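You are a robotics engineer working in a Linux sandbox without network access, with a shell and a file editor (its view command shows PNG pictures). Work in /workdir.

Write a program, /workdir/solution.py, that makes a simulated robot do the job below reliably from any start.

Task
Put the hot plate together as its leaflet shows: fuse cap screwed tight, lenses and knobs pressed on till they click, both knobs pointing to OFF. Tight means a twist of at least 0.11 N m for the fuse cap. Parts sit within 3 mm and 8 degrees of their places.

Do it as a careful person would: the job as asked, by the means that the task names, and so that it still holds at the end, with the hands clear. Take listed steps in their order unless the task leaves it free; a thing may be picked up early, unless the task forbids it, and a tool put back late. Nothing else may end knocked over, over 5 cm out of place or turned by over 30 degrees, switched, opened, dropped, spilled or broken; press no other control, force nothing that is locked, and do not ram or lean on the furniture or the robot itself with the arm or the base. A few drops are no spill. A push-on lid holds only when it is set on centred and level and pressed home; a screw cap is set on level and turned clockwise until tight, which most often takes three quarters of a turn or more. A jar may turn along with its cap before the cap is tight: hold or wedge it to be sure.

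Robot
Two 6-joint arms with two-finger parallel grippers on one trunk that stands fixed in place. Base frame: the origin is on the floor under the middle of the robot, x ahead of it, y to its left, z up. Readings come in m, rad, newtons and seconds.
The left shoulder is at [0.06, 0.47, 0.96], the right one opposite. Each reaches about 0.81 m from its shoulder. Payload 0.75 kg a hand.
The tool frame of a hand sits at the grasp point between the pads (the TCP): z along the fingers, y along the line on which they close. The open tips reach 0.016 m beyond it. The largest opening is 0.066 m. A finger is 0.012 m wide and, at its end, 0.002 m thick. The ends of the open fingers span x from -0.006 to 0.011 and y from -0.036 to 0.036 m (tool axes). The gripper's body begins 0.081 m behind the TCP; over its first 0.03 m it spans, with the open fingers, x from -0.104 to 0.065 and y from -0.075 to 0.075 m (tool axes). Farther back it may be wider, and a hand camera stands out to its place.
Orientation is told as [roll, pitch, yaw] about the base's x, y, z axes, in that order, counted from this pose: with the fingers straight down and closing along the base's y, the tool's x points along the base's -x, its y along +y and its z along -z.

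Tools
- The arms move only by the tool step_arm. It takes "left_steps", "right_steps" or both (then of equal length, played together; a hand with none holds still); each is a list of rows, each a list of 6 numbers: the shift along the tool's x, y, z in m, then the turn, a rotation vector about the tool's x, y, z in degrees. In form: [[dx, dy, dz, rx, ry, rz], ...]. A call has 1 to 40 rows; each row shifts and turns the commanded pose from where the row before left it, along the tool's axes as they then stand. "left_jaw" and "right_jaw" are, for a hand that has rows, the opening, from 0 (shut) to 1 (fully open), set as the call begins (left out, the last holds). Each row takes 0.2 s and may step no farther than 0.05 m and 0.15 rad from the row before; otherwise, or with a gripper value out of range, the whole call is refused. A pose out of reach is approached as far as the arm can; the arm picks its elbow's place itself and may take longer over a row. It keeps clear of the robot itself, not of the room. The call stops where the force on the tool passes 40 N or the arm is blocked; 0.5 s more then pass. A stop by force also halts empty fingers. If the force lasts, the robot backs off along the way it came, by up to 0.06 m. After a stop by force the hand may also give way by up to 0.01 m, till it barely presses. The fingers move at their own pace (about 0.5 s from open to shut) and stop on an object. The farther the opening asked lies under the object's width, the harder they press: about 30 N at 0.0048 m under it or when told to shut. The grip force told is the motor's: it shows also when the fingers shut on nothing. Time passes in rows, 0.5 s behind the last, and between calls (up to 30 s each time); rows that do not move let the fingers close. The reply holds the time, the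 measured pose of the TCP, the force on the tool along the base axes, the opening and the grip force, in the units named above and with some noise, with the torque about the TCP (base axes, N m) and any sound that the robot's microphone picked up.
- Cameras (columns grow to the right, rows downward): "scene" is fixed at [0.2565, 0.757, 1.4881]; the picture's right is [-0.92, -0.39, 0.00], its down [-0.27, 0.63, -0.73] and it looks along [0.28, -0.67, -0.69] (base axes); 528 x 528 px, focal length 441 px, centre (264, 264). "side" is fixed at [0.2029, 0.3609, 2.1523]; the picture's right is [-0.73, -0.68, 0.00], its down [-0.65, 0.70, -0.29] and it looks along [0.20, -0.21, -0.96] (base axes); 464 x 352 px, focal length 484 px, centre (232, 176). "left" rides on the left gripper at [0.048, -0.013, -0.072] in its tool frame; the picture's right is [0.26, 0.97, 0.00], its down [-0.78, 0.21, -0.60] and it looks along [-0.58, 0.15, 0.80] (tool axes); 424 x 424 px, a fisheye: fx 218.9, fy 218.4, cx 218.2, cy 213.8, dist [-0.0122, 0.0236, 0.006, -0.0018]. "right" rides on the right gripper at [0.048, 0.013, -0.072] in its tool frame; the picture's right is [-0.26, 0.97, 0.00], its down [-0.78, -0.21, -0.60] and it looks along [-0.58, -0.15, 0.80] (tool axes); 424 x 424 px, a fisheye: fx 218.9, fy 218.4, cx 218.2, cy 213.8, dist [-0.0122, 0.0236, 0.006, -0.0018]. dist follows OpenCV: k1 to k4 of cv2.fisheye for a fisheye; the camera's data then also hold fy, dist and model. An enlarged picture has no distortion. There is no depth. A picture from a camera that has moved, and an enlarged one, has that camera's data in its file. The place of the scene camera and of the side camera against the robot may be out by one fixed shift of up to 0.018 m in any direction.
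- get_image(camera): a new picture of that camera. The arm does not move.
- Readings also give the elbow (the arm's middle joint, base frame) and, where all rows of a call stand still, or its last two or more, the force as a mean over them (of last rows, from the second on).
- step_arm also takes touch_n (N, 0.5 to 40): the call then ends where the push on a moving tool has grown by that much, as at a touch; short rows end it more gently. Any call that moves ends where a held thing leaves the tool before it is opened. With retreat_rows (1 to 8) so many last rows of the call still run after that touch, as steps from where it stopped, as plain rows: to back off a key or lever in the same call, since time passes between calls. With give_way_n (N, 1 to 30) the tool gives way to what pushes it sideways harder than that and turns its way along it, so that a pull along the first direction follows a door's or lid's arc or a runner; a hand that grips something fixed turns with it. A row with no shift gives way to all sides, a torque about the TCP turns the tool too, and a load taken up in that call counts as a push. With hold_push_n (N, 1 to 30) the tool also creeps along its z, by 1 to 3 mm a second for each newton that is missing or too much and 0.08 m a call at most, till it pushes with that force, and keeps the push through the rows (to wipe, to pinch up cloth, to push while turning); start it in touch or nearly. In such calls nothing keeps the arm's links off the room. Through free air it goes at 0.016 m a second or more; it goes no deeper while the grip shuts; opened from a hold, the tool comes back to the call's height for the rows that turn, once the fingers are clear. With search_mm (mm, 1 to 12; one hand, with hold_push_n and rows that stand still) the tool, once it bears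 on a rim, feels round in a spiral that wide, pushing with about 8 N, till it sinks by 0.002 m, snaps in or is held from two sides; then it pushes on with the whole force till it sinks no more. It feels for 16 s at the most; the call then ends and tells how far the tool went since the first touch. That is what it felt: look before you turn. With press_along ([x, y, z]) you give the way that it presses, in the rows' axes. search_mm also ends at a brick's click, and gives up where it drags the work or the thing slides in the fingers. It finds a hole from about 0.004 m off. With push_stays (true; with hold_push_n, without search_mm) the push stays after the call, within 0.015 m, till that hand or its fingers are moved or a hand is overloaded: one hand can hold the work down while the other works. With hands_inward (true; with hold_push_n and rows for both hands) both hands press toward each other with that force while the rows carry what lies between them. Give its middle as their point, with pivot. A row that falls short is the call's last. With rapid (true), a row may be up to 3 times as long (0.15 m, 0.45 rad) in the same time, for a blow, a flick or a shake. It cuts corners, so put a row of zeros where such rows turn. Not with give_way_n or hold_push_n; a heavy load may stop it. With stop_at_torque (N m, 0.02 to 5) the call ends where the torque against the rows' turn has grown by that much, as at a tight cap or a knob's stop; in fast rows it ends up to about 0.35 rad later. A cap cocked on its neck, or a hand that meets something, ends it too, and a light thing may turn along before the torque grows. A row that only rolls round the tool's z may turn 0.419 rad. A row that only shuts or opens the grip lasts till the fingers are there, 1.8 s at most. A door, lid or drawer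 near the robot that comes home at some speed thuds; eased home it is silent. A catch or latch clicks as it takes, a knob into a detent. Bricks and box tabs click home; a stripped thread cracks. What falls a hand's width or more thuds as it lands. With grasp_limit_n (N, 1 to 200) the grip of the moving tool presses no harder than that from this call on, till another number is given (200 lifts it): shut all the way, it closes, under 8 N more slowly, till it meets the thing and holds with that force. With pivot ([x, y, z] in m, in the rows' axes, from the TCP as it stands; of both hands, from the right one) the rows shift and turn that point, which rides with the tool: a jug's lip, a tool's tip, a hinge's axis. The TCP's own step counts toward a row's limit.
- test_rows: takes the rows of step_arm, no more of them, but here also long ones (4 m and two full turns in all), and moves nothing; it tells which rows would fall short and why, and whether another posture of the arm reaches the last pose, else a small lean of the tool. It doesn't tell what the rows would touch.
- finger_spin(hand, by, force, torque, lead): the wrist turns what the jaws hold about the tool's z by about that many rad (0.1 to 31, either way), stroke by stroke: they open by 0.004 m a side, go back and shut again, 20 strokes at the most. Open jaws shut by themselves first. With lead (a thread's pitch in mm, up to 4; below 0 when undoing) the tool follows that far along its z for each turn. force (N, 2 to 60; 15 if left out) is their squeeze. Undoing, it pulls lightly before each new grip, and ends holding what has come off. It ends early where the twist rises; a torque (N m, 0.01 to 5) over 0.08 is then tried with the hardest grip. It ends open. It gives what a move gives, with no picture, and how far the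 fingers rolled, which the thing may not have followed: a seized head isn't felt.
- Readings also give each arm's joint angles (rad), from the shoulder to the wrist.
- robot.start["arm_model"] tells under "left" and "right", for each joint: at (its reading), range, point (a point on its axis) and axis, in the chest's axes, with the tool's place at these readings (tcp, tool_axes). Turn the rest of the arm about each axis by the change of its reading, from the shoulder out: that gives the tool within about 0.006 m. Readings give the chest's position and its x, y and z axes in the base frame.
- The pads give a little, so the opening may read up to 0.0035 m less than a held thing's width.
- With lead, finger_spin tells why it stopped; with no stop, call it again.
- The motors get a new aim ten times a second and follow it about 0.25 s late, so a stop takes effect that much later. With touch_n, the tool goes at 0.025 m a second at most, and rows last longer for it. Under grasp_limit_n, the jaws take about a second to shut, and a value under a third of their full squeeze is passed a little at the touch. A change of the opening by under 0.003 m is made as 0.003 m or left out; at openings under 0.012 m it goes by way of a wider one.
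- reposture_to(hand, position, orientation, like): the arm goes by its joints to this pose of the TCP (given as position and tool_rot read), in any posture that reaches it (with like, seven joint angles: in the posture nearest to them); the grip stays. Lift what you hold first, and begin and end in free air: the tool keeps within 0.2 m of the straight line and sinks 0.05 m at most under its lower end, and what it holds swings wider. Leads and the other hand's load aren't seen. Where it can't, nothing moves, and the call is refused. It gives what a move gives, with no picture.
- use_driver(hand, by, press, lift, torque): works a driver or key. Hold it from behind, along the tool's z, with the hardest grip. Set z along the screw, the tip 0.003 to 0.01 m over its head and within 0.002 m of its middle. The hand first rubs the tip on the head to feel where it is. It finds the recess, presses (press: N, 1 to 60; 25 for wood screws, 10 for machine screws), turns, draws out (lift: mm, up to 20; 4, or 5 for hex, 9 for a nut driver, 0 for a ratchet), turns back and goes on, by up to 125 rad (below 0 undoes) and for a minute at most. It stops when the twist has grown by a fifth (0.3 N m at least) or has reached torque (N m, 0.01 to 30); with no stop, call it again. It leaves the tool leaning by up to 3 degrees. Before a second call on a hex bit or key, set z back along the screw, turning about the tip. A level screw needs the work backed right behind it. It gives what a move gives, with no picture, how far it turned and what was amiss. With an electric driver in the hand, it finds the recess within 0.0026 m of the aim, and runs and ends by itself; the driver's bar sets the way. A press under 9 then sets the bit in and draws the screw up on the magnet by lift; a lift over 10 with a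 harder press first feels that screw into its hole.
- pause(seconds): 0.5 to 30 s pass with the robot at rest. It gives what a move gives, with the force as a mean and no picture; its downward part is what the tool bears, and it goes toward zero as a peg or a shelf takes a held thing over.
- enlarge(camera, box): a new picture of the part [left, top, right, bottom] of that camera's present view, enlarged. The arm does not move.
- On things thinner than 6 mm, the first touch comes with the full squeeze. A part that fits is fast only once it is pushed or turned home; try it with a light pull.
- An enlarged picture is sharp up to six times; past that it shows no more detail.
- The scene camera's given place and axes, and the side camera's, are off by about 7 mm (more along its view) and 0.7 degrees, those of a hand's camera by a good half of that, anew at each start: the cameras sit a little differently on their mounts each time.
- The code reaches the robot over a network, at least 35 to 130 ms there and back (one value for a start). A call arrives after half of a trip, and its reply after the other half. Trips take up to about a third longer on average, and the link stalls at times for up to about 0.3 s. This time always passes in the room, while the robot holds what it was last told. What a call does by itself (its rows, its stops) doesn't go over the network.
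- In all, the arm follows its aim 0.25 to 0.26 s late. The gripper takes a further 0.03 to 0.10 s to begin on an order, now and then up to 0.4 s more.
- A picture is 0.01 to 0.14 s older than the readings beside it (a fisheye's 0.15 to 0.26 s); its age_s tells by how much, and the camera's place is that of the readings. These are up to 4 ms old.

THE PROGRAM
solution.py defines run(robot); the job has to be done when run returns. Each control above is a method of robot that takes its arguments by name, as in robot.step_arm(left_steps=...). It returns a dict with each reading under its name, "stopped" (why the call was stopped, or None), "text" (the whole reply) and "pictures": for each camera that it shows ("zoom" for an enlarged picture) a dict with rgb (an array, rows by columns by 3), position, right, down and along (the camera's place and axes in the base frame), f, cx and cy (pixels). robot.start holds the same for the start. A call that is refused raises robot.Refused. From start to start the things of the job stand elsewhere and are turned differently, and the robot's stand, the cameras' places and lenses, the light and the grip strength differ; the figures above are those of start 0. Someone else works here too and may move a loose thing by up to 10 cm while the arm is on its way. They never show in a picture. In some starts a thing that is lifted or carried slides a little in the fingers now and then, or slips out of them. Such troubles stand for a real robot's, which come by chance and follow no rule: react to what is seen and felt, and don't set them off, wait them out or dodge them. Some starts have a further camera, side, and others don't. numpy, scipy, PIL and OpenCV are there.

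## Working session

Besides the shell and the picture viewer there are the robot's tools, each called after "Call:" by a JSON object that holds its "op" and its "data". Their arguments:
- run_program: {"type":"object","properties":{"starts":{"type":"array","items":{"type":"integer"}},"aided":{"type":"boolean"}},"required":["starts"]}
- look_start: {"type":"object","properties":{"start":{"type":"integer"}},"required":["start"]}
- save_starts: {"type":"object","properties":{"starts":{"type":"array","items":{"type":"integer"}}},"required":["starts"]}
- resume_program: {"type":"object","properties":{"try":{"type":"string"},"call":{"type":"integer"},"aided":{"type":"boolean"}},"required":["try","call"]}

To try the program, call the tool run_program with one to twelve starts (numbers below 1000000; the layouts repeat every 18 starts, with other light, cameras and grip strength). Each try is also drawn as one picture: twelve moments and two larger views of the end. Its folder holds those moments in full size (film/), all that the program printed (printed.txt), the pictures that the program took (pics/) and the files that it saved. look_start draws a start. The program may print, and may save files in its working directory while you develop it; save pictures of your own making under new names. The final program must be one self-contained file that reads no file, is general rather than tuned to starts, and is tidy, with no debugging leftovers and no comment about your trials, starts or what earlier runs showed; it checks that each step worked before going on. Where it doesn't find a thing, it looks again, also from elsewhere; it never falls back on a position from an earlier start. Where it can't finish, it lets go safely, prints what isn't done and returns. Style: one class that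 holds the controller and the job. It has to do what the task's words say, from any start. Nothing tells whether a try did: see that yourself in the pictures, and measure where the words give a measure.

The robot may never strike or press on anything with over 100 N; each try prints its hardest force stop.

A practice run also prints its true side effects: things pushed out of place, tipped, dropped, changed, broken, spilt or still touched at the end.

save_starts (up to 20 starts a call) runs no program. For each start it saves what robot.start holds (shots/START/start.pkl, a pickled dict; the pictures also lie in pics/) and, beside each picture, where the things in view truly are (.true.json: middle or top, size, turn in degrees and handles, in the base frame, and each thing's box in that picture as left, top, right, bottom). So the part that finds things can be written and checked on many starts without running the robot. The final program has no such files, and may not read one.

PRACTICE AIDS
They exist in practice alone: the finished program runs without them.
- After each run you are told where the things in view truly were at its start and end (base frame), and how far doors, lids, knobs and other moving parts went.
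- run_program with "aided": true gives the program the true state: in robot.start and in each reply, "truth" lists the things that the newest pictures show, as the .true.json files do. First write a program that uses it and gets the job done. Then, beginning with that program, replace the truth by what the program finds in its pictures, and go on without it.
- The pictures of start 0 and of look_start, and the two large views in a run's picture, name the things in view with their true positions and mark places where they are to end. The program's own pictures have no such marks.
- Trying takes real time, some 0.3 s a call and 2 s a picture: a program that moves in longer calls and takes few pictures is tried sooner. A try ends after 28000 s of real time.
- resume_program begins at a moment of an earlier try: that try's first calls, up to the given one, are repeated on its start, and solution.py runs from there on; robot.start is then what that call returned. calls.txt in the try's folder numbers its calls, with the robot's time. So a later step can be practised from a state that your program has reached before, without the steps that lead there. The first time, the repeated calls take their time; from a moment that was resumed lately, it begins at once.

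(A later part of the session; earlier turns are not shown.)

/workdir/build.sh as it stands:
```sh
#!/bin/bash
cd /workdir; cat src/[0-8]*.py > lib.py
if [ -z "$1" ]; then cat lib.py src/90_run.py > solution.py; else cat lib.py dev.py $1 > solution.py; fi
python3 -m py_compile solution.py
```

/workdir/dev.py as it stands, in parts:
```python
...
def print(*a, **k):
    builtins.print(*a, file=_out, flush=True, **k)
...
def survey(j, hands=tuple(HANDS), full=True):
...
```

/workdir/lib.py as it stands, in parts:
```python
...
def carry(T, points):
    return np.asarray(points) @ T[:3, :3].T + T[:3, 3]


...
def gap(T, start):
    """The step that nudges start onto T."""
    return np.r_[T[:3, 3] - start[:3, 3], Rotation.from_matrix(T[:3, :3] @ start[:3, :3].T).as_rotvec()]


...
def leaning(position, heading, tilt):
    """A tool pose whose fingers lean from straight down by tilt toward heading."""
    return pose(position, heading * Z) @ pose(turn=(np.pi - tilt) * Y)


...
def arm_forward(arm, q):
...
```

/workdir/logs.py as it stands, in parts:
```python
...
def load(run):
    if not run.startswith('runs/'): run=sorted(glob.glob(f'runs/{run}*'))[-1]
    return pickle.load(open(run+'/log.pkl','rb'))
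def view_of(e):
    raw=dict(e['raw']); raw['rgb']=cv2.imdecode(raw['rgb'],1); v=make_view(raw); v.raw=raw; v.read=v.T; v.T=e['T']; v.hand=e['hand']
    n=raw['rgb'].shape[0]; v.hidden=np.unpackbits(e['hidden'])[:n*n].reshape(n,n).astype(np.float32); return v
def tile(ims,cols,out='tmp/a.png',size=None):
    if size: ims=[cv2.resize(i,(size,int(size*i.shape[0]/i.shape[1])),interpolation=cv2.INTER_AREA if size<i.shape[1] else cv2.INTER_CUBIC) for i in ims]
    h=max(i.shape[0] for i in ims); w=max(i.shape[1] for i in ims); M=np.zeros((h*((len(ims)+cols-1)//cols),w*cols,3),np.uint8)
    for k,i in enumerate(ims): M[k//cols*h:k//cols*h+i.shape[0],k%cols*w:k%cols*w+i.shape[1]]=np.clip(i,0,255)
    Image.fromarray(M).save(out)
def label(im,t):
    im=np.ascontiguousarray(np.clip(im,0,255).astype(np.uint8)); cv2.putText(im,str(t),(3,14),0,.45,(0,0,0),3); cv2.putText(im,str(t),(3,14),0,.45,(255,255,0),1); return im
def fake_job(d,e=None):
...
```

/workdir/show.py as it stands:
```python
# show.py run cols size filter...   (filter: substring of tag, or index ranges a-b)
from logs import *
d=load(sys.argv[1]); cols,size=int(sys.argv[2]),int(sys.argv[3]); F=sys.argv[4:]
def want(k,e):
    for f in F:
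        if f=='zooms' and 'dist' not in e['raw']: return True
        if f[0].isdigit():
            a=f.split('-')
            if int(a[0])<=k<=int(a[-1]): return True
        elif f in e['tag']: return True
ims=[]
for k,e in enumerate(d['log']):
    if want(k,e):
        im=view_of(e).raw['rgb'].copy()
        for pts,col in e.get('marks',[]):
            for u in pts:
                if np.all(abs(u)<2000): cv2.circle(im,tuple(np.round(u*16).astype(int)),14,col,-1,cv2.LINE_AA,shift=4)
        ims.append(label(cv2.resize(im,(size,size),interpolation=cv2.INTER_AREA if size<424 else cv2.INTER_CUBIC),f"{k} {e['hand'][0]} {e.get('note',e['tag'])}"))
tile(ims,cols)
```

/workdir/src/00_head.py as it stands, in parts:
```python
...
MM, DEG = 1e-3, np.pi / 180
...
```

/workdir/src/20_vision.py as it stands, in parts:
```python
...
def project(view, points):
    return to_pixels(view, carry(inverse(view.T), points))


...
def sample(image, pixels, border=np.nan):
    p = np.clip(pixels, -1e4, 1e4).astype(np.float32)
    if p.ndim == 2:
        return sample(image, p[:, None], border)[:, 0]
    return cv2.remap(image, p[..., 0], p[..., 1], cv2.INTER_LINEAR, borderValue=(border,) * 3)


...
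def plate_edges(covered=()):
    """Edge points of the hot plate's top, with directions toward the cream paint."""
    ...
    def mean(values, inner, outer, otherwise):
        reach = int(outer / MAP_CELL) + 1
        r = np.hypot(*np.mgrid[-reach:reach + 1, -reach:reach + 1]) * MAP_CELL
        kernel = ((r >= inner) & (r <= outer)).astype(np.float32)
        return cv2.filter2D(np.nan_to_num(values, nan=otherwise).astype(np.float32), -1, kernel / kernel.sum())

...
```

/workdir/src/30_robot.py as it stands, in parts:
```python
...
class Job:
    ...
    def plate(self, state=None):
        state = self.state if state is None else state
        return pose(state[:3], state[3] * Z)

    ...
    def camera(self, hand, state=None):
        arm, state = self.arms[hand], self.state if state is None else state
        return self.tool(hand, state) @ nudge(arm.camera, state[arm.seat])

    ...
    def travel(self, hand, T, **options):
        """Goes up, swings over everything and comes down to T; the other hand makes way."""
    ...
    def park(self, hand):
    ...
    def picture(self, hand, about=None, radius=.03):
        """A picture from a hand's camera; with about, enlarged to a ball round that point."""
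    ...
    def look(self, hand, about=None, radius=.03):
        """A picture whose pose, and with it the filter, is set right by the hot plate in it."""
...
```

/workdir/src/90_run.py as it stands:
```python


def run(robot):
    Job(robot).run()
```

View /workdir/runs/020_start20/film.png

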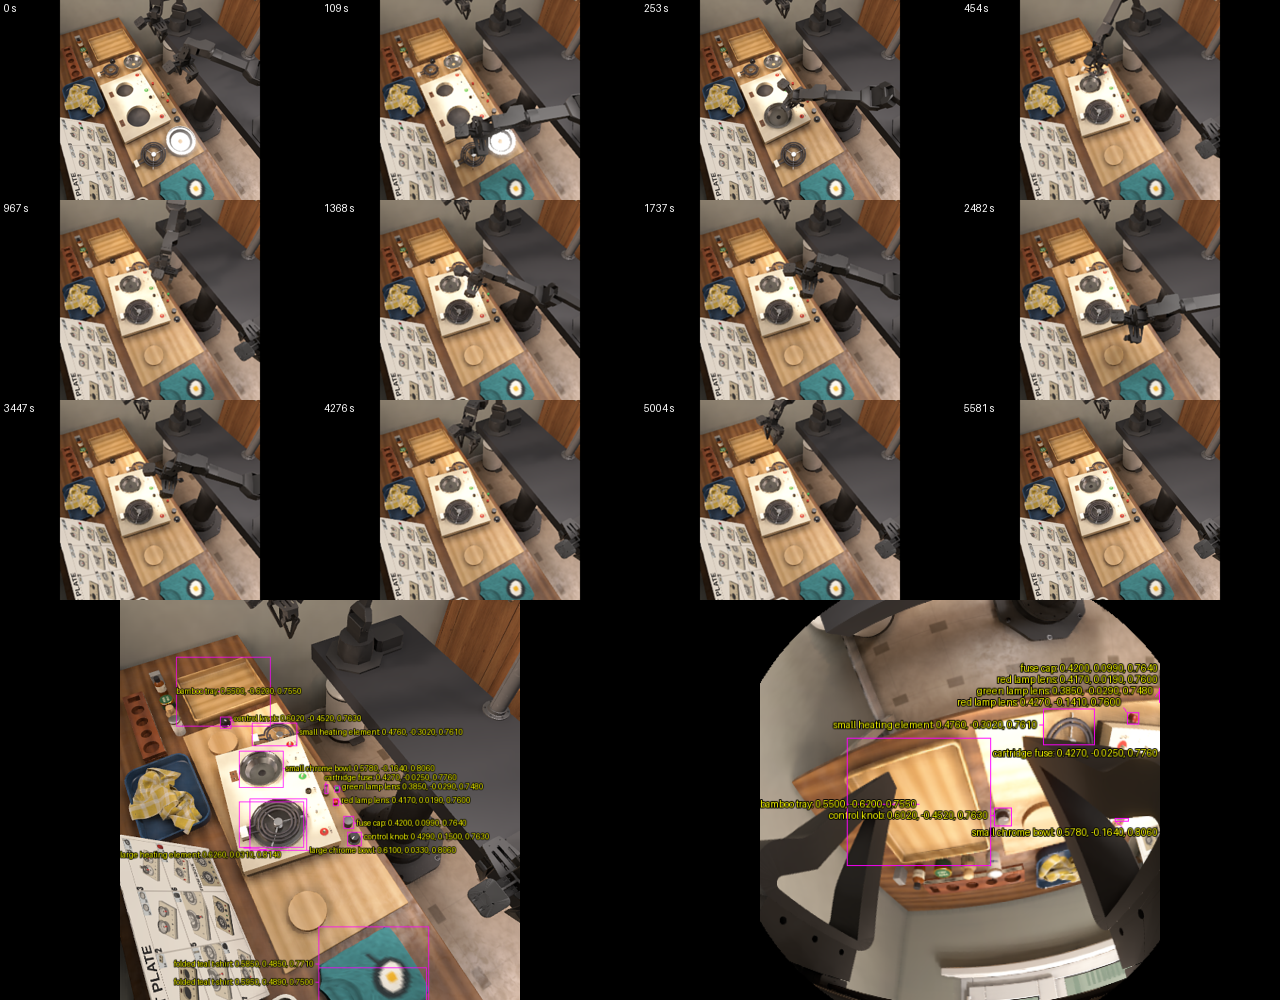

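```bash
cd /workdir && python3 show.py 020_start20 4 380 61-72 && python3 - <<'E'
from logs import *
d=load('020_start20')
C=d['calls']
for k in range(140,250):
    r=C[k]['reply']
    print(k, round(r['clock']), np.round(np.array(r['right_position'])*1e3,1), np.round(np.array(r['right_tool_rot'])/DEG,0), r['right_contact_force'], r['right_grip_width'], r['stopped'], r.get('heard',''))
E
```

```text
140 381 [ 639.8 -360.6  800.1] [ -1. -26.  31.] [1.4, -0.3, 2.8] 0.0393 None 
141 382 [ 639.4 -360.6  799.6] [ -1. -26.  31.] [4.2, 1.3, 4.0] 0.025 None 
142 384 [ 635.1 -360.2  819.2] [ -1. -25.  30.] [1.5, 1.2, -8.8] 0.025 None 
143 387 [ 621.5 -146.   885.6] [ -2. -27.  31.] [-4.8, -2.6, 1.3] 0.025 None 
144 389 [ 616.7 -151.1  860.7] [ -1. -42.  30.] [15.6, 9.8, -6.2] 0.025 None 
145 390 [ 616.7 -150.7  866.7] [ -1. -43.  30.] [14.4, 7.7, -7.2] 0.025 None 
146 390 [ 615.9 -148.8  867.6] [ -1. -43.  30.] [14.6, 7.4, -8.7] 0.025 None 
147 392 [ 617.2 -148.   869.7] [ -1. -37.  30.] [-13.4, -7.6, -0.7] 0.025 None 
148 392 [ 618.6 -148.4  863. ] [ -1. -36.  30.] [-13.5, -8.0, -0.5] 0.025 None 
149 393 [ 618.5 -147.7  863.4] [ -1. -36.  30.] [-0.4, -2.1, -6.4] 0.025 None 
150 394 [ 617.5 -145.4  861.9] [  0. -36.  29.] [-6.7, -2.8, 0.7] 0.025 None 
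151 395 [ 618.9 -148.2  859.3] [ -1. -36.  30.] [-2.1, -1.4, 2.6] 0.025 None 
152 396 [ 618.7 -147.6  857.9] [ -1. -37.  29.] [1.2, 1.7, 2.9] 0.025 None 
153 396 [ 617.5 -148.   854.7] [ -1. -36.  30.] [-6.2, -3.9, 1.0] 0.025 None 
154 397 [ 616.6 -148.1  850.5] [ -1. -36.  30.] [-8.6, -4.4, 4.4] 0.025 None 
155 398 [ 617.4 -146.2  850.7] [  0. -36.  29.] [-3.9, -1.1, 6.0] 0.025 None 
156 399 [ 617.7 -144.9  850.6] [ -1. -37.  30.] [-3.0, -1.2, 6.3] 0.025 None 
157 400 [ 617.8 -144.5  850.5] [ -1. -36.  30.] [-15.0, -7.4, 7.2] 0.025 None 
158 400 [ 618.3 -144.2  850. ] [ -1. -36.  30.] [-14.2, -7.8, 8.9] 0.0252 None 
159 401 [ 618.1 -142.9  850. ] [ -1. -37.  30.] [-15.2, -8.1, 11.2] 0.0252 None 
160 402 [ 618.2 -142.8  849.9] [ -0. -37.  29.] [-8.6, -3.5, 13.9] 0.0252 None 
161 403 [ 618.  -142.7  850.4] [ -0. -36.  29.] [2.6, 1.9, -0.2] 0.0252 None 
162 405 [ 615.8 -144.7  853.6] [ -0. -35.  29.] [2.5, 1.3, -8.8] 0.0252 None 
163 406 [ 618.4 -146.5  870.6] [ -1. -36.  30.] [16.8, 9.8, -6.1] 0.0252 None 
164 407 [ 618.4 -147.6  868.6] [ -1. -36.  30.] [6.4, 4.5, 0.5] 0.0252 None 
165 408 [ 620.7 -148.5  867.5] [  2. -31.  30.] [-15.7, -8.4, -1.1] 0.0252 None 
166 409 [ 620.8 -147.3  862.9] [  2. -31.  30.] [-15.4, -8.6, -0.7] 0.0252 None 
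167 410 [ 620.9 -147.6  861.5] [  2. -31.  31.] [-3.6, -2.2, 2.3] 0.0252 None 
168 411 [ 621.7 -147.9  859.4] [  2. -31.  30.] [1.9, 0.7, 2.5] 0.0252 None 
169 412 [ 621.1 -147.4  857.5] [  2. -31.  30.] [-1.0, -1.1, 3.4] 0.0252 None 
170 412 [ 620.4 -147.   854.5] [  2. -31.  30.] [-3.8, -2.6, 3.4] 0.0252 None 
171 413 [ 619.6 -146.8  850.9] [  3. -31.  30.] [-6.5, -2.4, 0.8] 0.0252 None 
172 414 [ 619.7 -146.1  849.8] [  2. -31.  30.] [0.8, 1.0, 8.4] 0.0252 None 
173 415 [ 619.8 -145.7  849.7] [  2. -31.  30.] [-4.0, -1.1, 9.5] 0.0252 None 
174 416 [ 619.8 -145.6  849.7] [  2. -31.  30.] [-14.6, -7.8, 9.4] 0.0252 None 
175 416 [ 619.9 -145.2  849.4] [  2. -31.  30.] [-4.4, -1.7, 14.1] 0.0252 None 
176 417 [ 620.1 -144.9  849.4] [  3. -31.  30.] [-21.8, -10.7, 13.3] 0.0252 None 
177 418 [ 620.5 -143.   849.6] [  2. -31.  30.] [-21.4, -10.4, 14.4] 0.0252 None 
178 419 [ 620.5 -142.7  851.3] [  2. -31.  30.] [-12.6, -7.0, -2.6] 0.0252 None 
179 421 [ 618.2 -144.1  852.8] [  2. -30.  30.] [2.0, 2.0, -9.0] 0.0252 None 
180 422 [ 620.2 -148.8  865.9] [  2. -30.  30.] [13.2, 8.2, -7.0] 0.0252 None 
181 424 [ 625.6 -146.9  871.8] [  1. -25.  34.] [-18.2, -9.0, -2.2] 0.0252 None 
182 424 [ 624.9 -146.7  863.2] [  1. -24.  34.] [-19.1, -9.7, -2.1] 0.0252 None 
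183 425 [ 624.3 -146.8  861.5] [  1. -24.  34.] [18.3, 8.7, -2.8] 0.0252 None 
184 426 [ 623.5 -145.5  859.8] [  2. -24.  34.] [16.1, 9.2, -2.1] 0.0252 None 
185 427 [ 622.4 -145.7  852.8] [  2. -24.  34.] [4.2, 2.6, 0.0] 0.0252 None 
186 428 [ 621.8 -147.2  852. ] [  2. -24.  34.] [-16.4, -8.0, 0.4] 0.0252 None 
187 428 [ 621.9 -144.6  850.3] [  2. -24.  34.] [-11.2, -6.1, 2.0] 0.025 None 
188 429 [ 622.7 -142.2  850.1] [  1. -25.  35.] [-6.6, -1.9, 4.9] 0.025 None 
189 430 [ 622.9 -141.9  850. ] [  1. -25.  35.] [-20.2, -8.6, 3.4] 0.025 None 
190 431 [ 623.1 -141.2  850. ] [  2. -24.  34.] [-20.9, -9.6, 5.7] 0.025 None 
191 432 [ 623.4 -140.6  849.8] [  2. -25.  34.] [-1.0, 2.1, 10.8] 0.025 None 
192 432 [ 623.4 -140.4  849.7] [  2. -25.  34.] [-14.3, -5.0, 9.0] 0.025 None 
193 433 [ 623.3 -139.1  850.2] [  2. -25.  34.] [-0.9, 0.3, -1.5] 0.0248 None 
194 435 [ 620.6 -141.7  855.1] [  2. -23.  34.] [1.5, 0.9, -6.2] 0.0248 None 
195 436 [ 623.4 -147.8  867. ] [  1. -24.  34.] [23.2, 12.9, -4.0] 0.0246 None 
196 438 [ 625.3 -142.5  869. ] [  0. -19.  34.] [-20.8, -11.2, -1.8] 0.0246 None 
197 438 [ 625.4 -144.2  862. ] [  0. -18.  34.] [-20.7, -11.7, -2.4] 0.0246 None 
198 439 [ 624.  -145.   851.1] [  0. -18.  34.] [16.6, 9.3, -5.4] 0.0246 None 
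199 440 [ 624.6 -144.   850.3] [  0. -19.  34.] [25.9, 13.8, -2.8] 0.0246 None 
200 441 [ 625.3 -144.9  854.4] [  0. -19.  34.] [-19.4, -11.5, -1.2] 0.0246 None 
201 442 [ 625.5 -143.7  851. ] [  0. -18.  34.] [-4.8, -1.7, 0.7] 0.0246 None 
202 442 [ 626.  -143.6  850. ] [  0. -19.  34.] [22.2, 12.5, 0.3] 0.0246 None 
203 443 [ 626.3 -143.5  849.9] [  0. -19.  34.] [-19.8, -11.6, 1.7] 0.0246 None 
204 444 [ 627.  -143.1  849.8] [  1. -19.  34.] [-13.0, -7.8, 3.8] 0.0246 None 
205 445 [ 627.7 -142.5  850. ] [  1. -19.  34.] [0.1, 0.7, -1.1] 0.0246 None 
206 447 [ 626.3 -143.6  870.1] [  1. -19.  34.] [-1.4, -0.4, -6.3] 0.0246 None 
207 448 [ 625.6 -145.9  864.2] [  0. -19.  34.] [20.3, 10.9, -4.5] 0.0246 None 
208 449 [ 613.8 -151.3  864.8] [  2. -12.  31.] [-7.8, -5.0, 0.3] 0.0246 None 
209 450 [ 614.3 -150.6  866.2] [  2. -12.  32.] [-4.1, -1.6, 3.4] 0.0246 None 
210 451 [ 612.3 -151.   851.7] [  2. -12.  31.] [16.9, 8.4, 5.2] 0.0246 None 
211 452 [ 606.  -155.1  851.2] [  1. -12.  32.] [19.3, 11.1, 6.1] 0.0246 None 
212 452 [ 588.7 -180.8  851.2] [  1. -12.  30.] [14.1, 5.9, 11.0] 0.0246 None 
213 454 [ 489.9 -227.2  833.7] [  1. -13.  30.] [-2.6, -1.2, 0.1] 0.0 stopped in row 4 (right hand): the held thing left the tool; the commanded pose is now the measured one 
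214 456 [ 488.2 -230.   850.3] [  1. -12.  30.] [1.3, 0.6, -8.7] 0.0 None 
215 484 [ 461.8 -240.7  919.2] [ -1. -12.  31.] [11.2, 6.0, -2.8] 0.0657 None 
216 517 [ 508.5 -203.1  931.3] [ -1. -20.  81.] [-11.5, -4.9, -1.0] 0.0657 None 
217 549 [ 498.8 -182.  1031.3] [ -1. -16.  26.] [6.6, 4.9, -1.4] 0.0657 None 
218 581 [ 410.1 -139.2  945. ] [  1. -17.  -4.] [9.1, 10.0, -0.5] 0.0657 None 
219 596 [ 548.3 -344.1  970.6] [  0. -26.  21.] [13.0, 2.4, -0.3] 0.0657 None 
220 610 [ 410.4 -342.5  976.6] [  0. -17.   1.] [9.8, 3.0, -0.8] 0.0657 None 
221 644 [547.8 -92.  957. ] [ -1. -25.  36.] [-13.1, -10.6, -2.6] 0.0657 None 
222 648 [ 334.5 -470.7 1020.9] [ 1. -2.  0.] [8.9, 0.1, 1.0] 0.0657 None 
223 654 [ 333.6 -471.  1020.3] [ 1. -2.  0.] [7.4, 0.1, 0.4] 0.0657 None 
224 659 [ 333.1 -471.  1020.2] [ 1. -2.  0.] [4.7, 0.3, 0.4] 0.0657 None 
225 664 [446.9 -41.9 904.9] [ -1. -16.  52.] [-8.8, -10.2, 0.6] 0.0657 None 
226 668 [ 648.5 -359.1  965.4] [  0. -30.  20.] [18.3, 2.5, 0.3] 0.0657 None 
227 682 [ 470.5 -460.8  967.9] [  0. -18.  -9.] [10.7, 0.4, -1.1] 0.0657 None 
228 703 [ 335.5 -471.5 1022.6] [-0. -2.  1.] [8.7, 0.2, 1.1] 0.0657 None 
229 708 [ 334.5 -471.7 1022.4] [-0. -2.  1.] [6.7, 0.3, 1.0] 0.0657 None 
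230 711 [ 334.1 -471.7 1022.3] [-0. -2.  1.] [5.4, 0.5, -0.1] 0.0657 None 
231 714 [ 334.  -471.6 1022. ] [-0. -2.  1.] [5.5, 0.6, -0.5] 0.0657 None 
232 718 [ 333.7 -471.6 1022. ] [-0. -2.  1.] [3.9, 0.0, -1.1] 0.0657 None 
233 735 [ 332.9 -471.7 1022.5] [-0. -2.  0.] [2.7, -0.3, -0.8] 0.0657 None 
234 753 [ 332.7 -471.8 1022.8] [-0. -2.  0.] [0.6, 0.7, 0.6] 0.0657 None 
235 756 [ 332.6 -471.8 1022.8] [-0. -2.  0.] [1.9, 0.2, -0.7] 0.0657 None 
236 759 [ 332.6 -471.8 1022.9] [-0. -2.  0.] [0.7, 0.0, -0.7] 0.0657 None 
237 773 [ 332.5 -471.7 1023.1] [-0. -2.  0.] [0.9, 0.5, -0.6] 0.0657 None 
238 775 [ 332.5 -471.7 1023.1] [-0. -2.  0.] [0.1, 0.0, 0.8] 0.0657 None 
239 777 [ 332.5 -471.7 1023.1] [-0. -2.  0.] [-0.4, 0.5, -0.6] 0.0657 None 
240 781 [ 417.7 -225.9  908.5] [ -1. -11.  23.] [-7.6, -5.4, 1.1] 0.0657 None 
241 814 [ 470.9 -193.8  934.9] [ -1. -21.  73.] [-9.9, -4.9, -1.4] 0.0657 None 
242 841 [ 464.  -171.3 1032.2] [ -0. -16.  18.] [1.7, 0.9, -5.0] 0.0657 None 
243 866 [ 379.9 -117.2  948.7] [  1. -16. -12.] [1.3, 0.6, 4.6] 0.0657 None 
244 896 [ 491.3 -337.   976.4] [  0. -26.  12.] [10.0, 3.5, 0.6] 0.0657 None 
245 915 [ 353.3 -319.6  976.7] [  1. -17.  -7.] [8.7, 4.7, 0.2] 0.0657 None 
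246 949 [525.2 -88.5 959. ] [ -0. -25.  28.] [-11.7, -10.7, -2.2] 0.0657 None 
247 953 [ 333.5 -470.  1022. ] [ 1. -3.  1.] [8.6, -0.9, 1.4] 0.0657 None 
248 957 [ 332.6 -470.1 1021.6] [ 1. -3.  1.] [8.2, 0.3, 1.0] 0.0657 None 
249 962 [ 332.1 -470.1 1021.4] [ 1. -3.  1.] [6.0, 0.8, 0.6] 0.0657 None 
```

View /workdir/tmp/a.png

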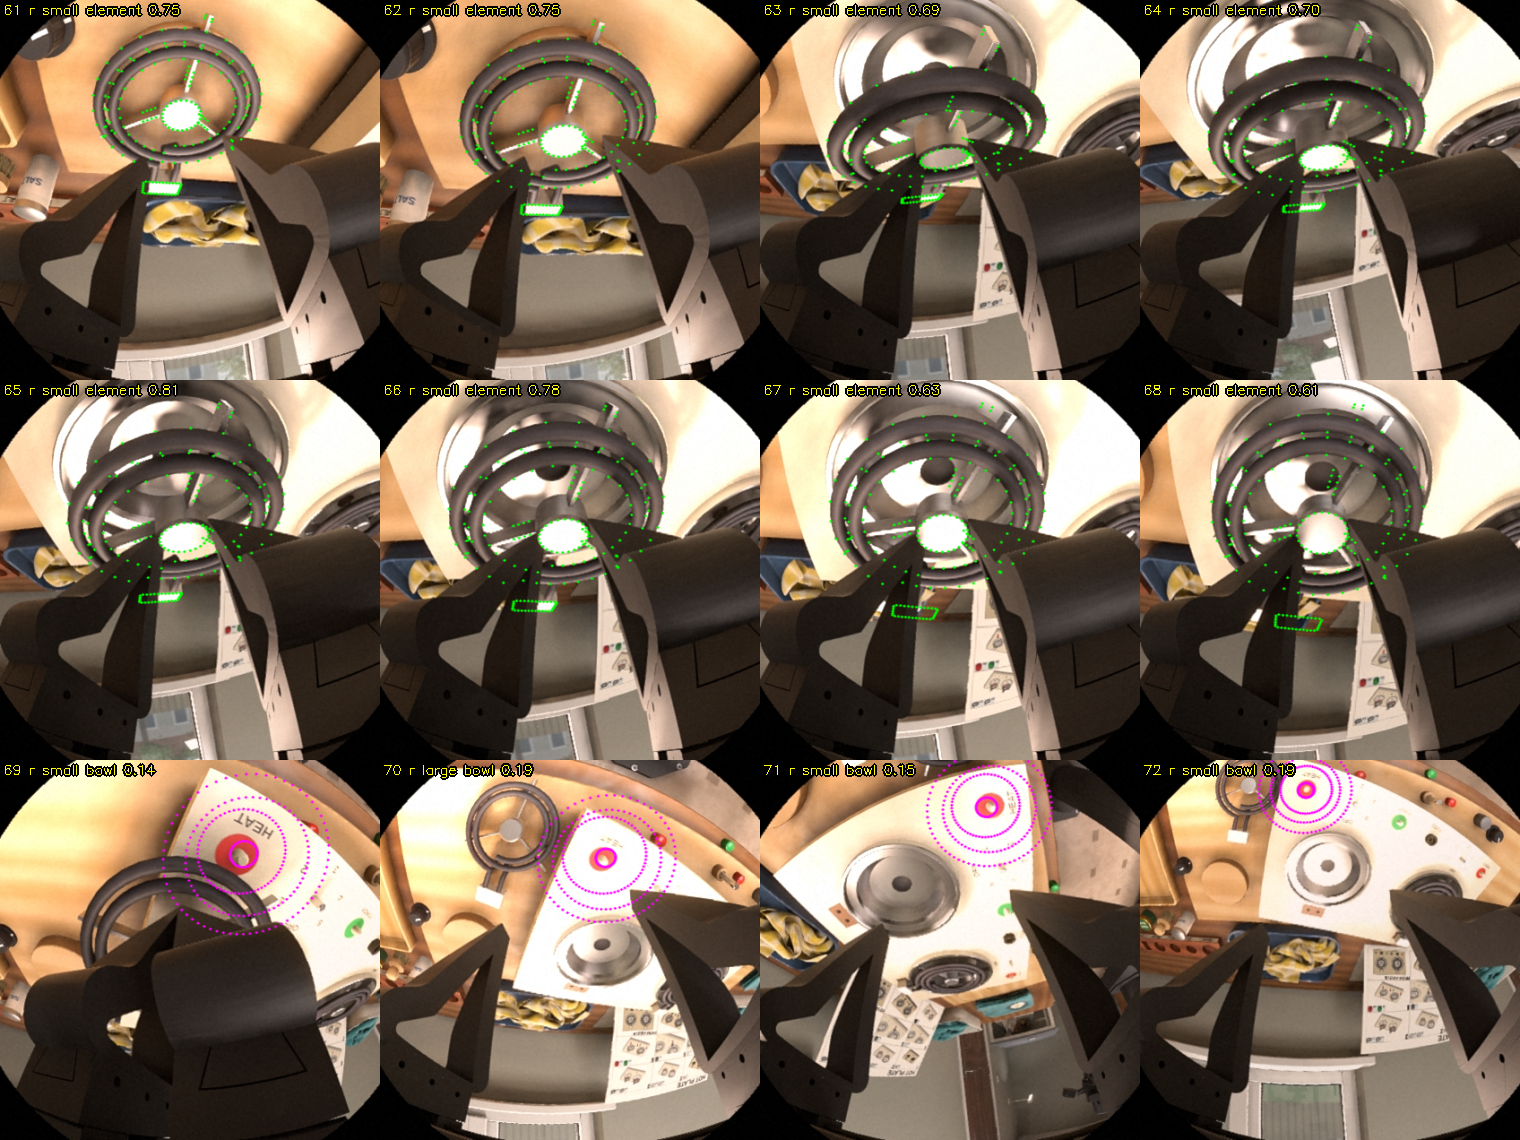

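```bash
cd /workdir
cat > e13.py <<'E'
def body(j):
    survey(j, ('right',))
    h='right'; P=j.plate()
    j.travel(h, P @ leaning([.075,-.104,.045], 30*DEG, 20*DEG), opening=.066, rest=1); j.look(h)
    j.picture(h, carry(j.plate(), [.0953,-.104,0]), .028)
    j.travel(h, P @ leaning([.085,-.104,.025], 30*DEG, 35*DEG), opening=.066, rest=1); j.look(h)
    j.picture(h, carry(j.plate(), [.0953,-.104,0]), .028)
    # element plug from the side
    for pos,hd,tl in (([.10,-.36,-.01],70,45),([.11,-.39,-.03],75,55)):
        j.travel(h, P @ leaning(pos, hd*DEG, tl*DEG), opening=.066, rest=1); j.look(h)
        j.picture(h, carry(j.plate(), [.1126,-.315,-.045]), .032)
    j.park(h)
E
./build.sh e13.py
```

```text
(no output)
```

Call:
{"op": "run_program", "data": {"starts": [9], "aided": true}}

```text
start 9: the program ran to its end; ended at 42 s after 27 calls; force stops 0; side effects: none; picture: runs/021_start9/film.png
truly, at the start (base frame, m): large chrome bowl middle [0.38, 0.37, 0.768], turned -90.0 degrees; large heating element middle [0.558, 0.37, 0.77], turned -90.0 degrees; small chrome bowl middle [0.379, -0.282, 0.768], turned 120.0 degrees; small heating element middle [0.558, -0.26, 0.77], turned -90.0 degrees; cartridge fuse middle [0.327, 0.075, 0.776], turned -90.0 degrees; control knob middle [0.304, 0.155, 0.763], turned -80.0 degrees; control knob middle [0.307, -0.126, 0.763], turned 87.0 degrees; red lamp lens middle [0.3, 0.099, 0.76], turned -77.0 degrees; red lamp lens middle [0.351, 0.15, 0.76], turned 171.0 degrees; green lamp lens middle [0.327, -0.07, 0.76], turned -90.0 degrees; fuse cap middle [0.343, 0.019, 0.764], turned 32.0 degrees; hot plate middle [0.512, 0.055, 0.788], turned -90.0 degrees; hot plate parts board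 middle [0.475, 0.055, 0.755], turned -90.0 degrees; hot plate leaflet middle [0.777, 0.237, 0.873], turned -88.0 degrees
truly, at the end (base frame, m): large chrome bowl middle [0.38, 0.37, 0.768], turned -90.0 degrees; large heating element middle [0.558, 0.37, 0.77], turned -90.0 degrees; small chrome bowl middle [0.379, -0.282, 0.768], turned 120.0 degrees; small heating element middle [0.558, -0.26, 0.77], turned -90.0 degrees; cartridge fuse middle [0.327, 0.075, 0.776], turned -90.0 degrees; control knob middle [0.304, 0.155, 0.763], turned -80.0 degrees; control knob middle [0.307, -0.126, 0.763], turned 87.0 degrees; red lamp lens middle [0.3, 0.099, 0.76], turned -77.0 degrees; red lamp lens middle [0.351, 0.15, 0.76], turned 171.0 degrees; green lamp lens middle [0.327, -0.07, 0.76], turned -90.0 degrees; fuse cap middle [0.343, 0.019, 0.764], turned 32.0 degrees; bamboo tray middle [0.45, -0.52, 0.755], turned -90.0 degrees; folded teal t-shirt middle [0.485, 0.585, 0.771], turned -89.0 degrees; folded teal t-shirt middle [0.495, 0.589, 0.75], turned -91.0 degrees; palm brush middle [0.655, -0.47, 0.771], turned -90.0 degrees; scouring salt tub middle [0.656, -0.399, 0.774], turned -92.0 degrees
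```

```bash
cd /workdir && cat runs/021_start9/out.txt && python3 - <<'E'
from logs import *
d=load('021')
ims=[]
for k,e in enumerate(d['log']):
    if 'dist' not in e['raw'] and k>6:
        v=view_of(e); j=fake_job(d,e); im=cv2.resize(v.raw['rgb'],None,fx=1,fy=1)
        P=j.plate()
        print(k, im.shape)
        ims.append(label(im,k))
        if k<11:
            g=v.rgb.mean(2)
            # rectified
            x,y=np.meshgrid(np.arange(-20,20,.1),np.arange(-25,25,.1),indexing='ij')
            p=np.stack([.0953+x*MM,-.104+y*MM,0*x],-1)
            r=sample(v.rgb,project(v,carry(P,p)),0)
            r[::50,::5]=(0,0,255); r[::5,::50]=(0,0,255)
            ims.append(label(r,'rect'))
tile(ims,3,size=500)
E
```

```text
plate True [0.491 0.076 0.794 0.046]
  fingers right True
right fingers True [ -3.778  -2.997   0.453   6.645 -10.589   2.03 ] [ -2.84   -2.699  -2.136   7.374 -11.112   2.723]
    unanchored #11 (45, 98)
    unanchored #13 (19, 119)
8 (424, 424, 3)
10 (424, 424, 3)
12 (424, 424, 3)
14 (424, 424, 3)
```

View /workdir/tmp/a.png

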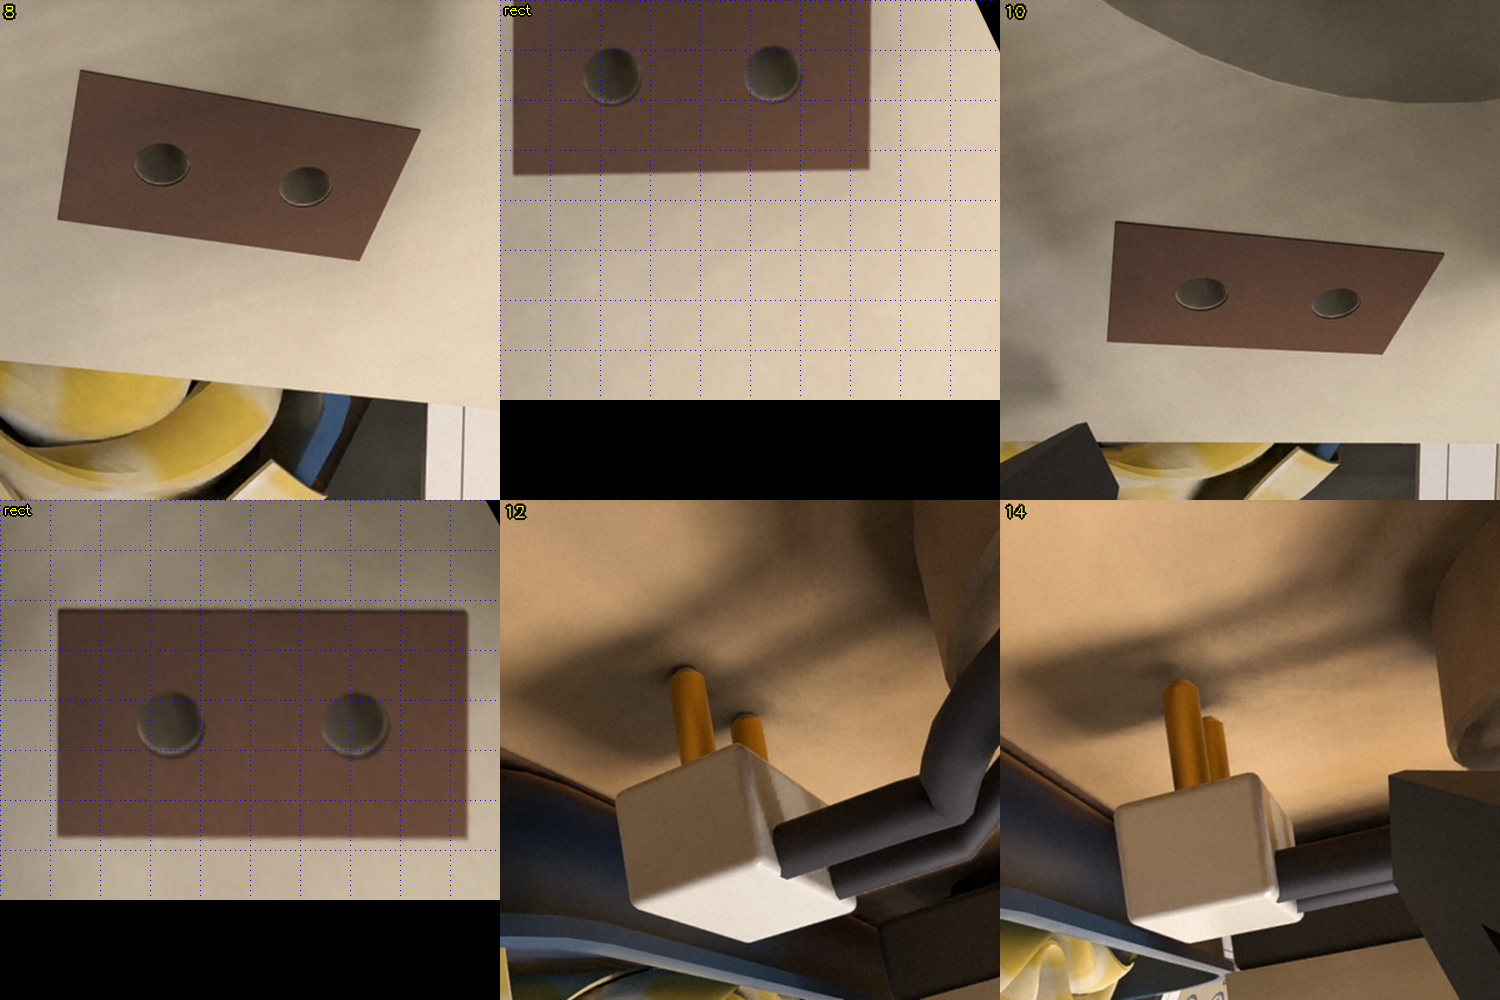

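```bash
cd /workdir && python3 - <<'E'
from logs import *
d=load('021')
ims=[]
for k,e in enumerate(d['log']):
    print(k,e['match'], np.round(e['state'][:4],4), np.round(e.get('after',e['state'])[:4],4), np.round(e['q']['right'],2))
    if k in (5,7,9):
        v=view_of(e); j=fake_job(d,e); im=v.raw['rgb'].copy()
        for st,col in ((e['state'],(255,0,0)),(e['after'],(0,255,0))):
            j.state=st; v.T=j.camera('right')
            for u in project(v,carry(j.plate(),plate_edges()[0])):
                if np.all(abs(u)<2000): cv2.circle(im,tuple(np.round(u*16).astype(int)),14,col,-1,cv2.LINE_AA,shift=4)
        ims.append(label(im,k))
tile(ims,3,size=500)
E
```

```text
0 (302, 328, [8.9, 19.9, -68.0], [-3.15, -1.33, -1.2]) [0. 0. 0. 0.] [0. 0. 0. 0.] [ 0.8   0.23  1.34 -0.09  1.34  0.38]
1 (238, 256, [4.3, -0.6, 1.2], [0.46, 0.76, 0.1]) [0.491 0.076 0.794 0.046] [0.493 0.074 0.799 0.022] [ 1.19  0.44  1.37 -0.33  1.21  1.28]
2 (78, 89, [-0.0, 2.7, 0.7], [-0.02, 0.13, 0.03]) [0.493 0.074 0.799 0.022] [0.491 0.071 0.801 0.029] [ 0.88 -0.13  2.07 -0.28  0.99  0.88]
3 (136, 136, [-2.8, 0.4, 0.5], [-0.26, -0.16, -0.11]) [0.491 0.071 0.801 0.029] [0.497 0.064 0.801 0.008] [ 0.61  0.12  1.84 -0.19  0.73  0.24]
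4 (380, 403, [1.0, -2.1, -0.9], [-0.16, -0.55, 0.19]) [0.497 0.064 0.801 0.008] [0.496 0.064 0.805 0.01 ] [ 0.77  0.42  1.49  0.21  0.93 -0.88]
5 (155, 174, [0.1, -0.1, -0.5], [-0.17, 0.12, -0.02]) [0.496 0.064 0.805 0.01 ] [0.495 0.064 0.804 0.011] [ 0.98  0.73  1.25 -0.16  0.69  0.15]
6 None [0.495 0.064 0.804 0.011] [0.495 0.064 0.804 0.011] [ 0.98  0.73  1.25 -0.16  0.69  0.15]
7 (98, 103, [2.8, 7.7, -0.1], [-1.44, -0.01, 0.47]) [0.494 0.063 0.808 0.009] [0.496 0.065 0.81  0.005] [ 0.72  1.15  0.36 -0.12  1.23  0.13]
8 None [0.496 0.065 0.81  0.005] [0.496 0.065 0.81  0.005] [ 0.72  1.15  0.36 -0.12  1.23  0.13]
9 (75, 88, [-3.8, -10.1, -2.6], [1.01, -0.16, -0.62]) [0.496 0.065 0.81  0.005] [0.493 0.062 0.806 0.006] [ 0.73  0.94  0.92 -0.24  0.62  0.24]
10 None [0.493 0.062 0.806 0.006] [0.493 0.062 0.806 0.006] [ 0.73  0.94  0.92 -0.24  0.62  0.24]
11 (45, 98, [-0.9, 0.6, 0.9], [-0.48, 0.14, -0.01]) [0.493 0.062 0.806 0.006] [0.493 0.062 0.806 0.006] [ 0.09  0.8   1.43  1.02  0.81 -1.94]
12 None [0.493 0.062 0.806 0.006] [0.493 0.062 0.806 0.006] [ 0.09  0.8   1.43  1.02  0.81 -1.94]
13 (19, 119, [-0.0, 0.5, 0.3], [-0.12, 0.06, -0.03]) [0.493 0.062 0.806 0.006] [0.493 0.062 0.806 0.006] [-0.02  0.92  1.31  1.13  1.   -2.19]
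14 None [0.493 0.062 0.806 0.006] [0.493 0.062 0.806 0.006] [-0.02  0.92  1.31  1.13  1.   -2.19]
```

View /workdir/tmp/a.png

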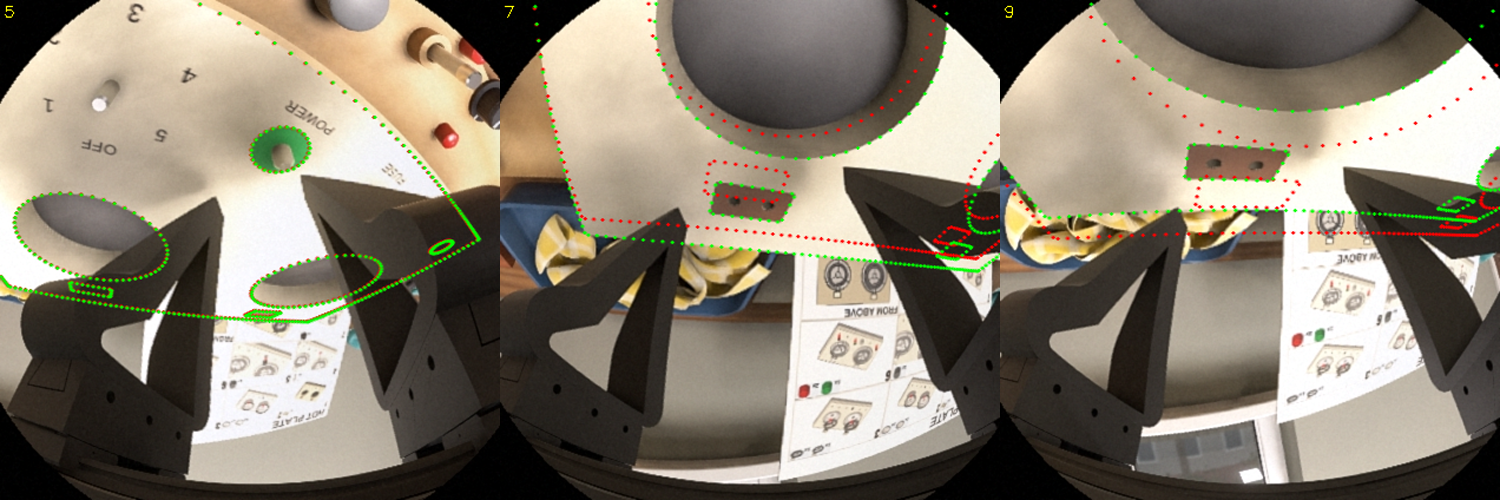

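```bash
cd /workdir && python3 - <<'E'
from logs import *
for run in ('021','020_start20'):
    d=load(run); j=fake_job(d); out=[]
    print('crank', j.arms['right'].crank)
    for k,e in enumerate(d['log'][:70]):
        v=view_of(e); a=j.arms[e['hand']]
        if 'dist' in e['raw']:
            g=gap(v.read, arm_forward(a,e['q'][e['hand']])@a.camera)
            out.append(f"{k}:{np.linalg.norm(g[:3])*1e3:.1f}/{np.linalg.norm(g[3:])/DEG:.2f}/b{e['q'][e['hand']][2]-a.crank:.2f}")
    print(*out)
E
sed -n 1,30p runs/021_start9/calls.txt | cut -c1-150
```

```text
crank 0.19618178557045918
0:0.3/0.08/b1.14 1:0.1/0.03/b1.17 2:0.4/0.03/b1.87 3:0.2/0.05/b1.64 4:0.6/0.10/b1.29 5:0.3/0.10/b1.06 7:2.3/0.14/b0.17 9:0.2/0.16/b0.73 11:0.4/0.02/b1.24 13:0.3/0.08/b1.11
crank 0.1960438346205588
0:0.5/0.04/b1.14 1:0.4/0.09/b0.55 2:0.3/0.03/b0.96 13:0.5/0.03/b1.63 17:0.7/0.08/b1.29 18:0.7/0.12/b0.85 23:0.9/0.06/b0.93 24:0.8/0.07/b0.71 26:0.4/0.04/b0.92 27:0.2/0.03/b1.35 29:0.4/0.10/b1.81 34:0.4/0.09/b1.44 36:0.2/0.14/b1.00 37:0.6/0.08/b1.18 38:0.4/0.09/b1.12 40:0.4/0.05/b1.44 41:0.5/0.07/b1.44 42:1.1/0.05/b0.63 43:1.2/0.06/b0.70 44:1.0/0.05/b0.69 45:0.5/0.07/b1.71 46:0.2/0.08/b1.73 47:0.3/0.09/b1.71 48:0.4/0.08/b1.62 49:0.2/0.04/b1.62 50:0.2/0.07/b0.64 51:1.0/0.11/b0.68 52:0.2/0.04/b0.68 53:0.9/0.06/b1.22 54:0.8/0.08/b1.21 55:0.9/0.08/b1.15 56:0.9/0.07/b1.27 57:0.7/0.06/b1.29 58:0.8/0.08/b0.58 59:0.5/0.08/b0.65 60:0.7/0.08/b0.64 61:0.3/0.11/b1.13 62:0.3/0.05/b1.16 63:0.4/0.10/b0.72 64:0.5/0.12/b1.15 65:0.6/0.11/b1.01 66:1.1/0.15/b0.86 67:0.4/0.08/b0.64 68:0.6/0.11/b0.36 69:0.2/0.06/b1.42
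1 4.2 s step_arm
2 6.5 s step_arm
3 6.6 s get_image
4 10.0 s step_arm
5 10.1 s get_image
6 13.2 s step_arm
7 13.3 s get_image
8 15.7 s step_arm
9 15.8 s get_image
10 19.1 s step_arm
11 19.2 s get_image
12 22.4 s step_arm
13 22.6 s get_image
14 22.7 s enlarge
15 26.0 s step_arm
16 26.1 s get_image
17 26.3 s enlarge
18 28.9 s step_arm
19 29.1 s get_image
20 29.3 s enlarge
21 34.1 s step_arm
22 34.2 s get_image
23 34.5 s enlarge
24 36.9 s step_arm
25 37.0 s get_image
26 37.3 s enlarge
27 42.0 s step_arm
```

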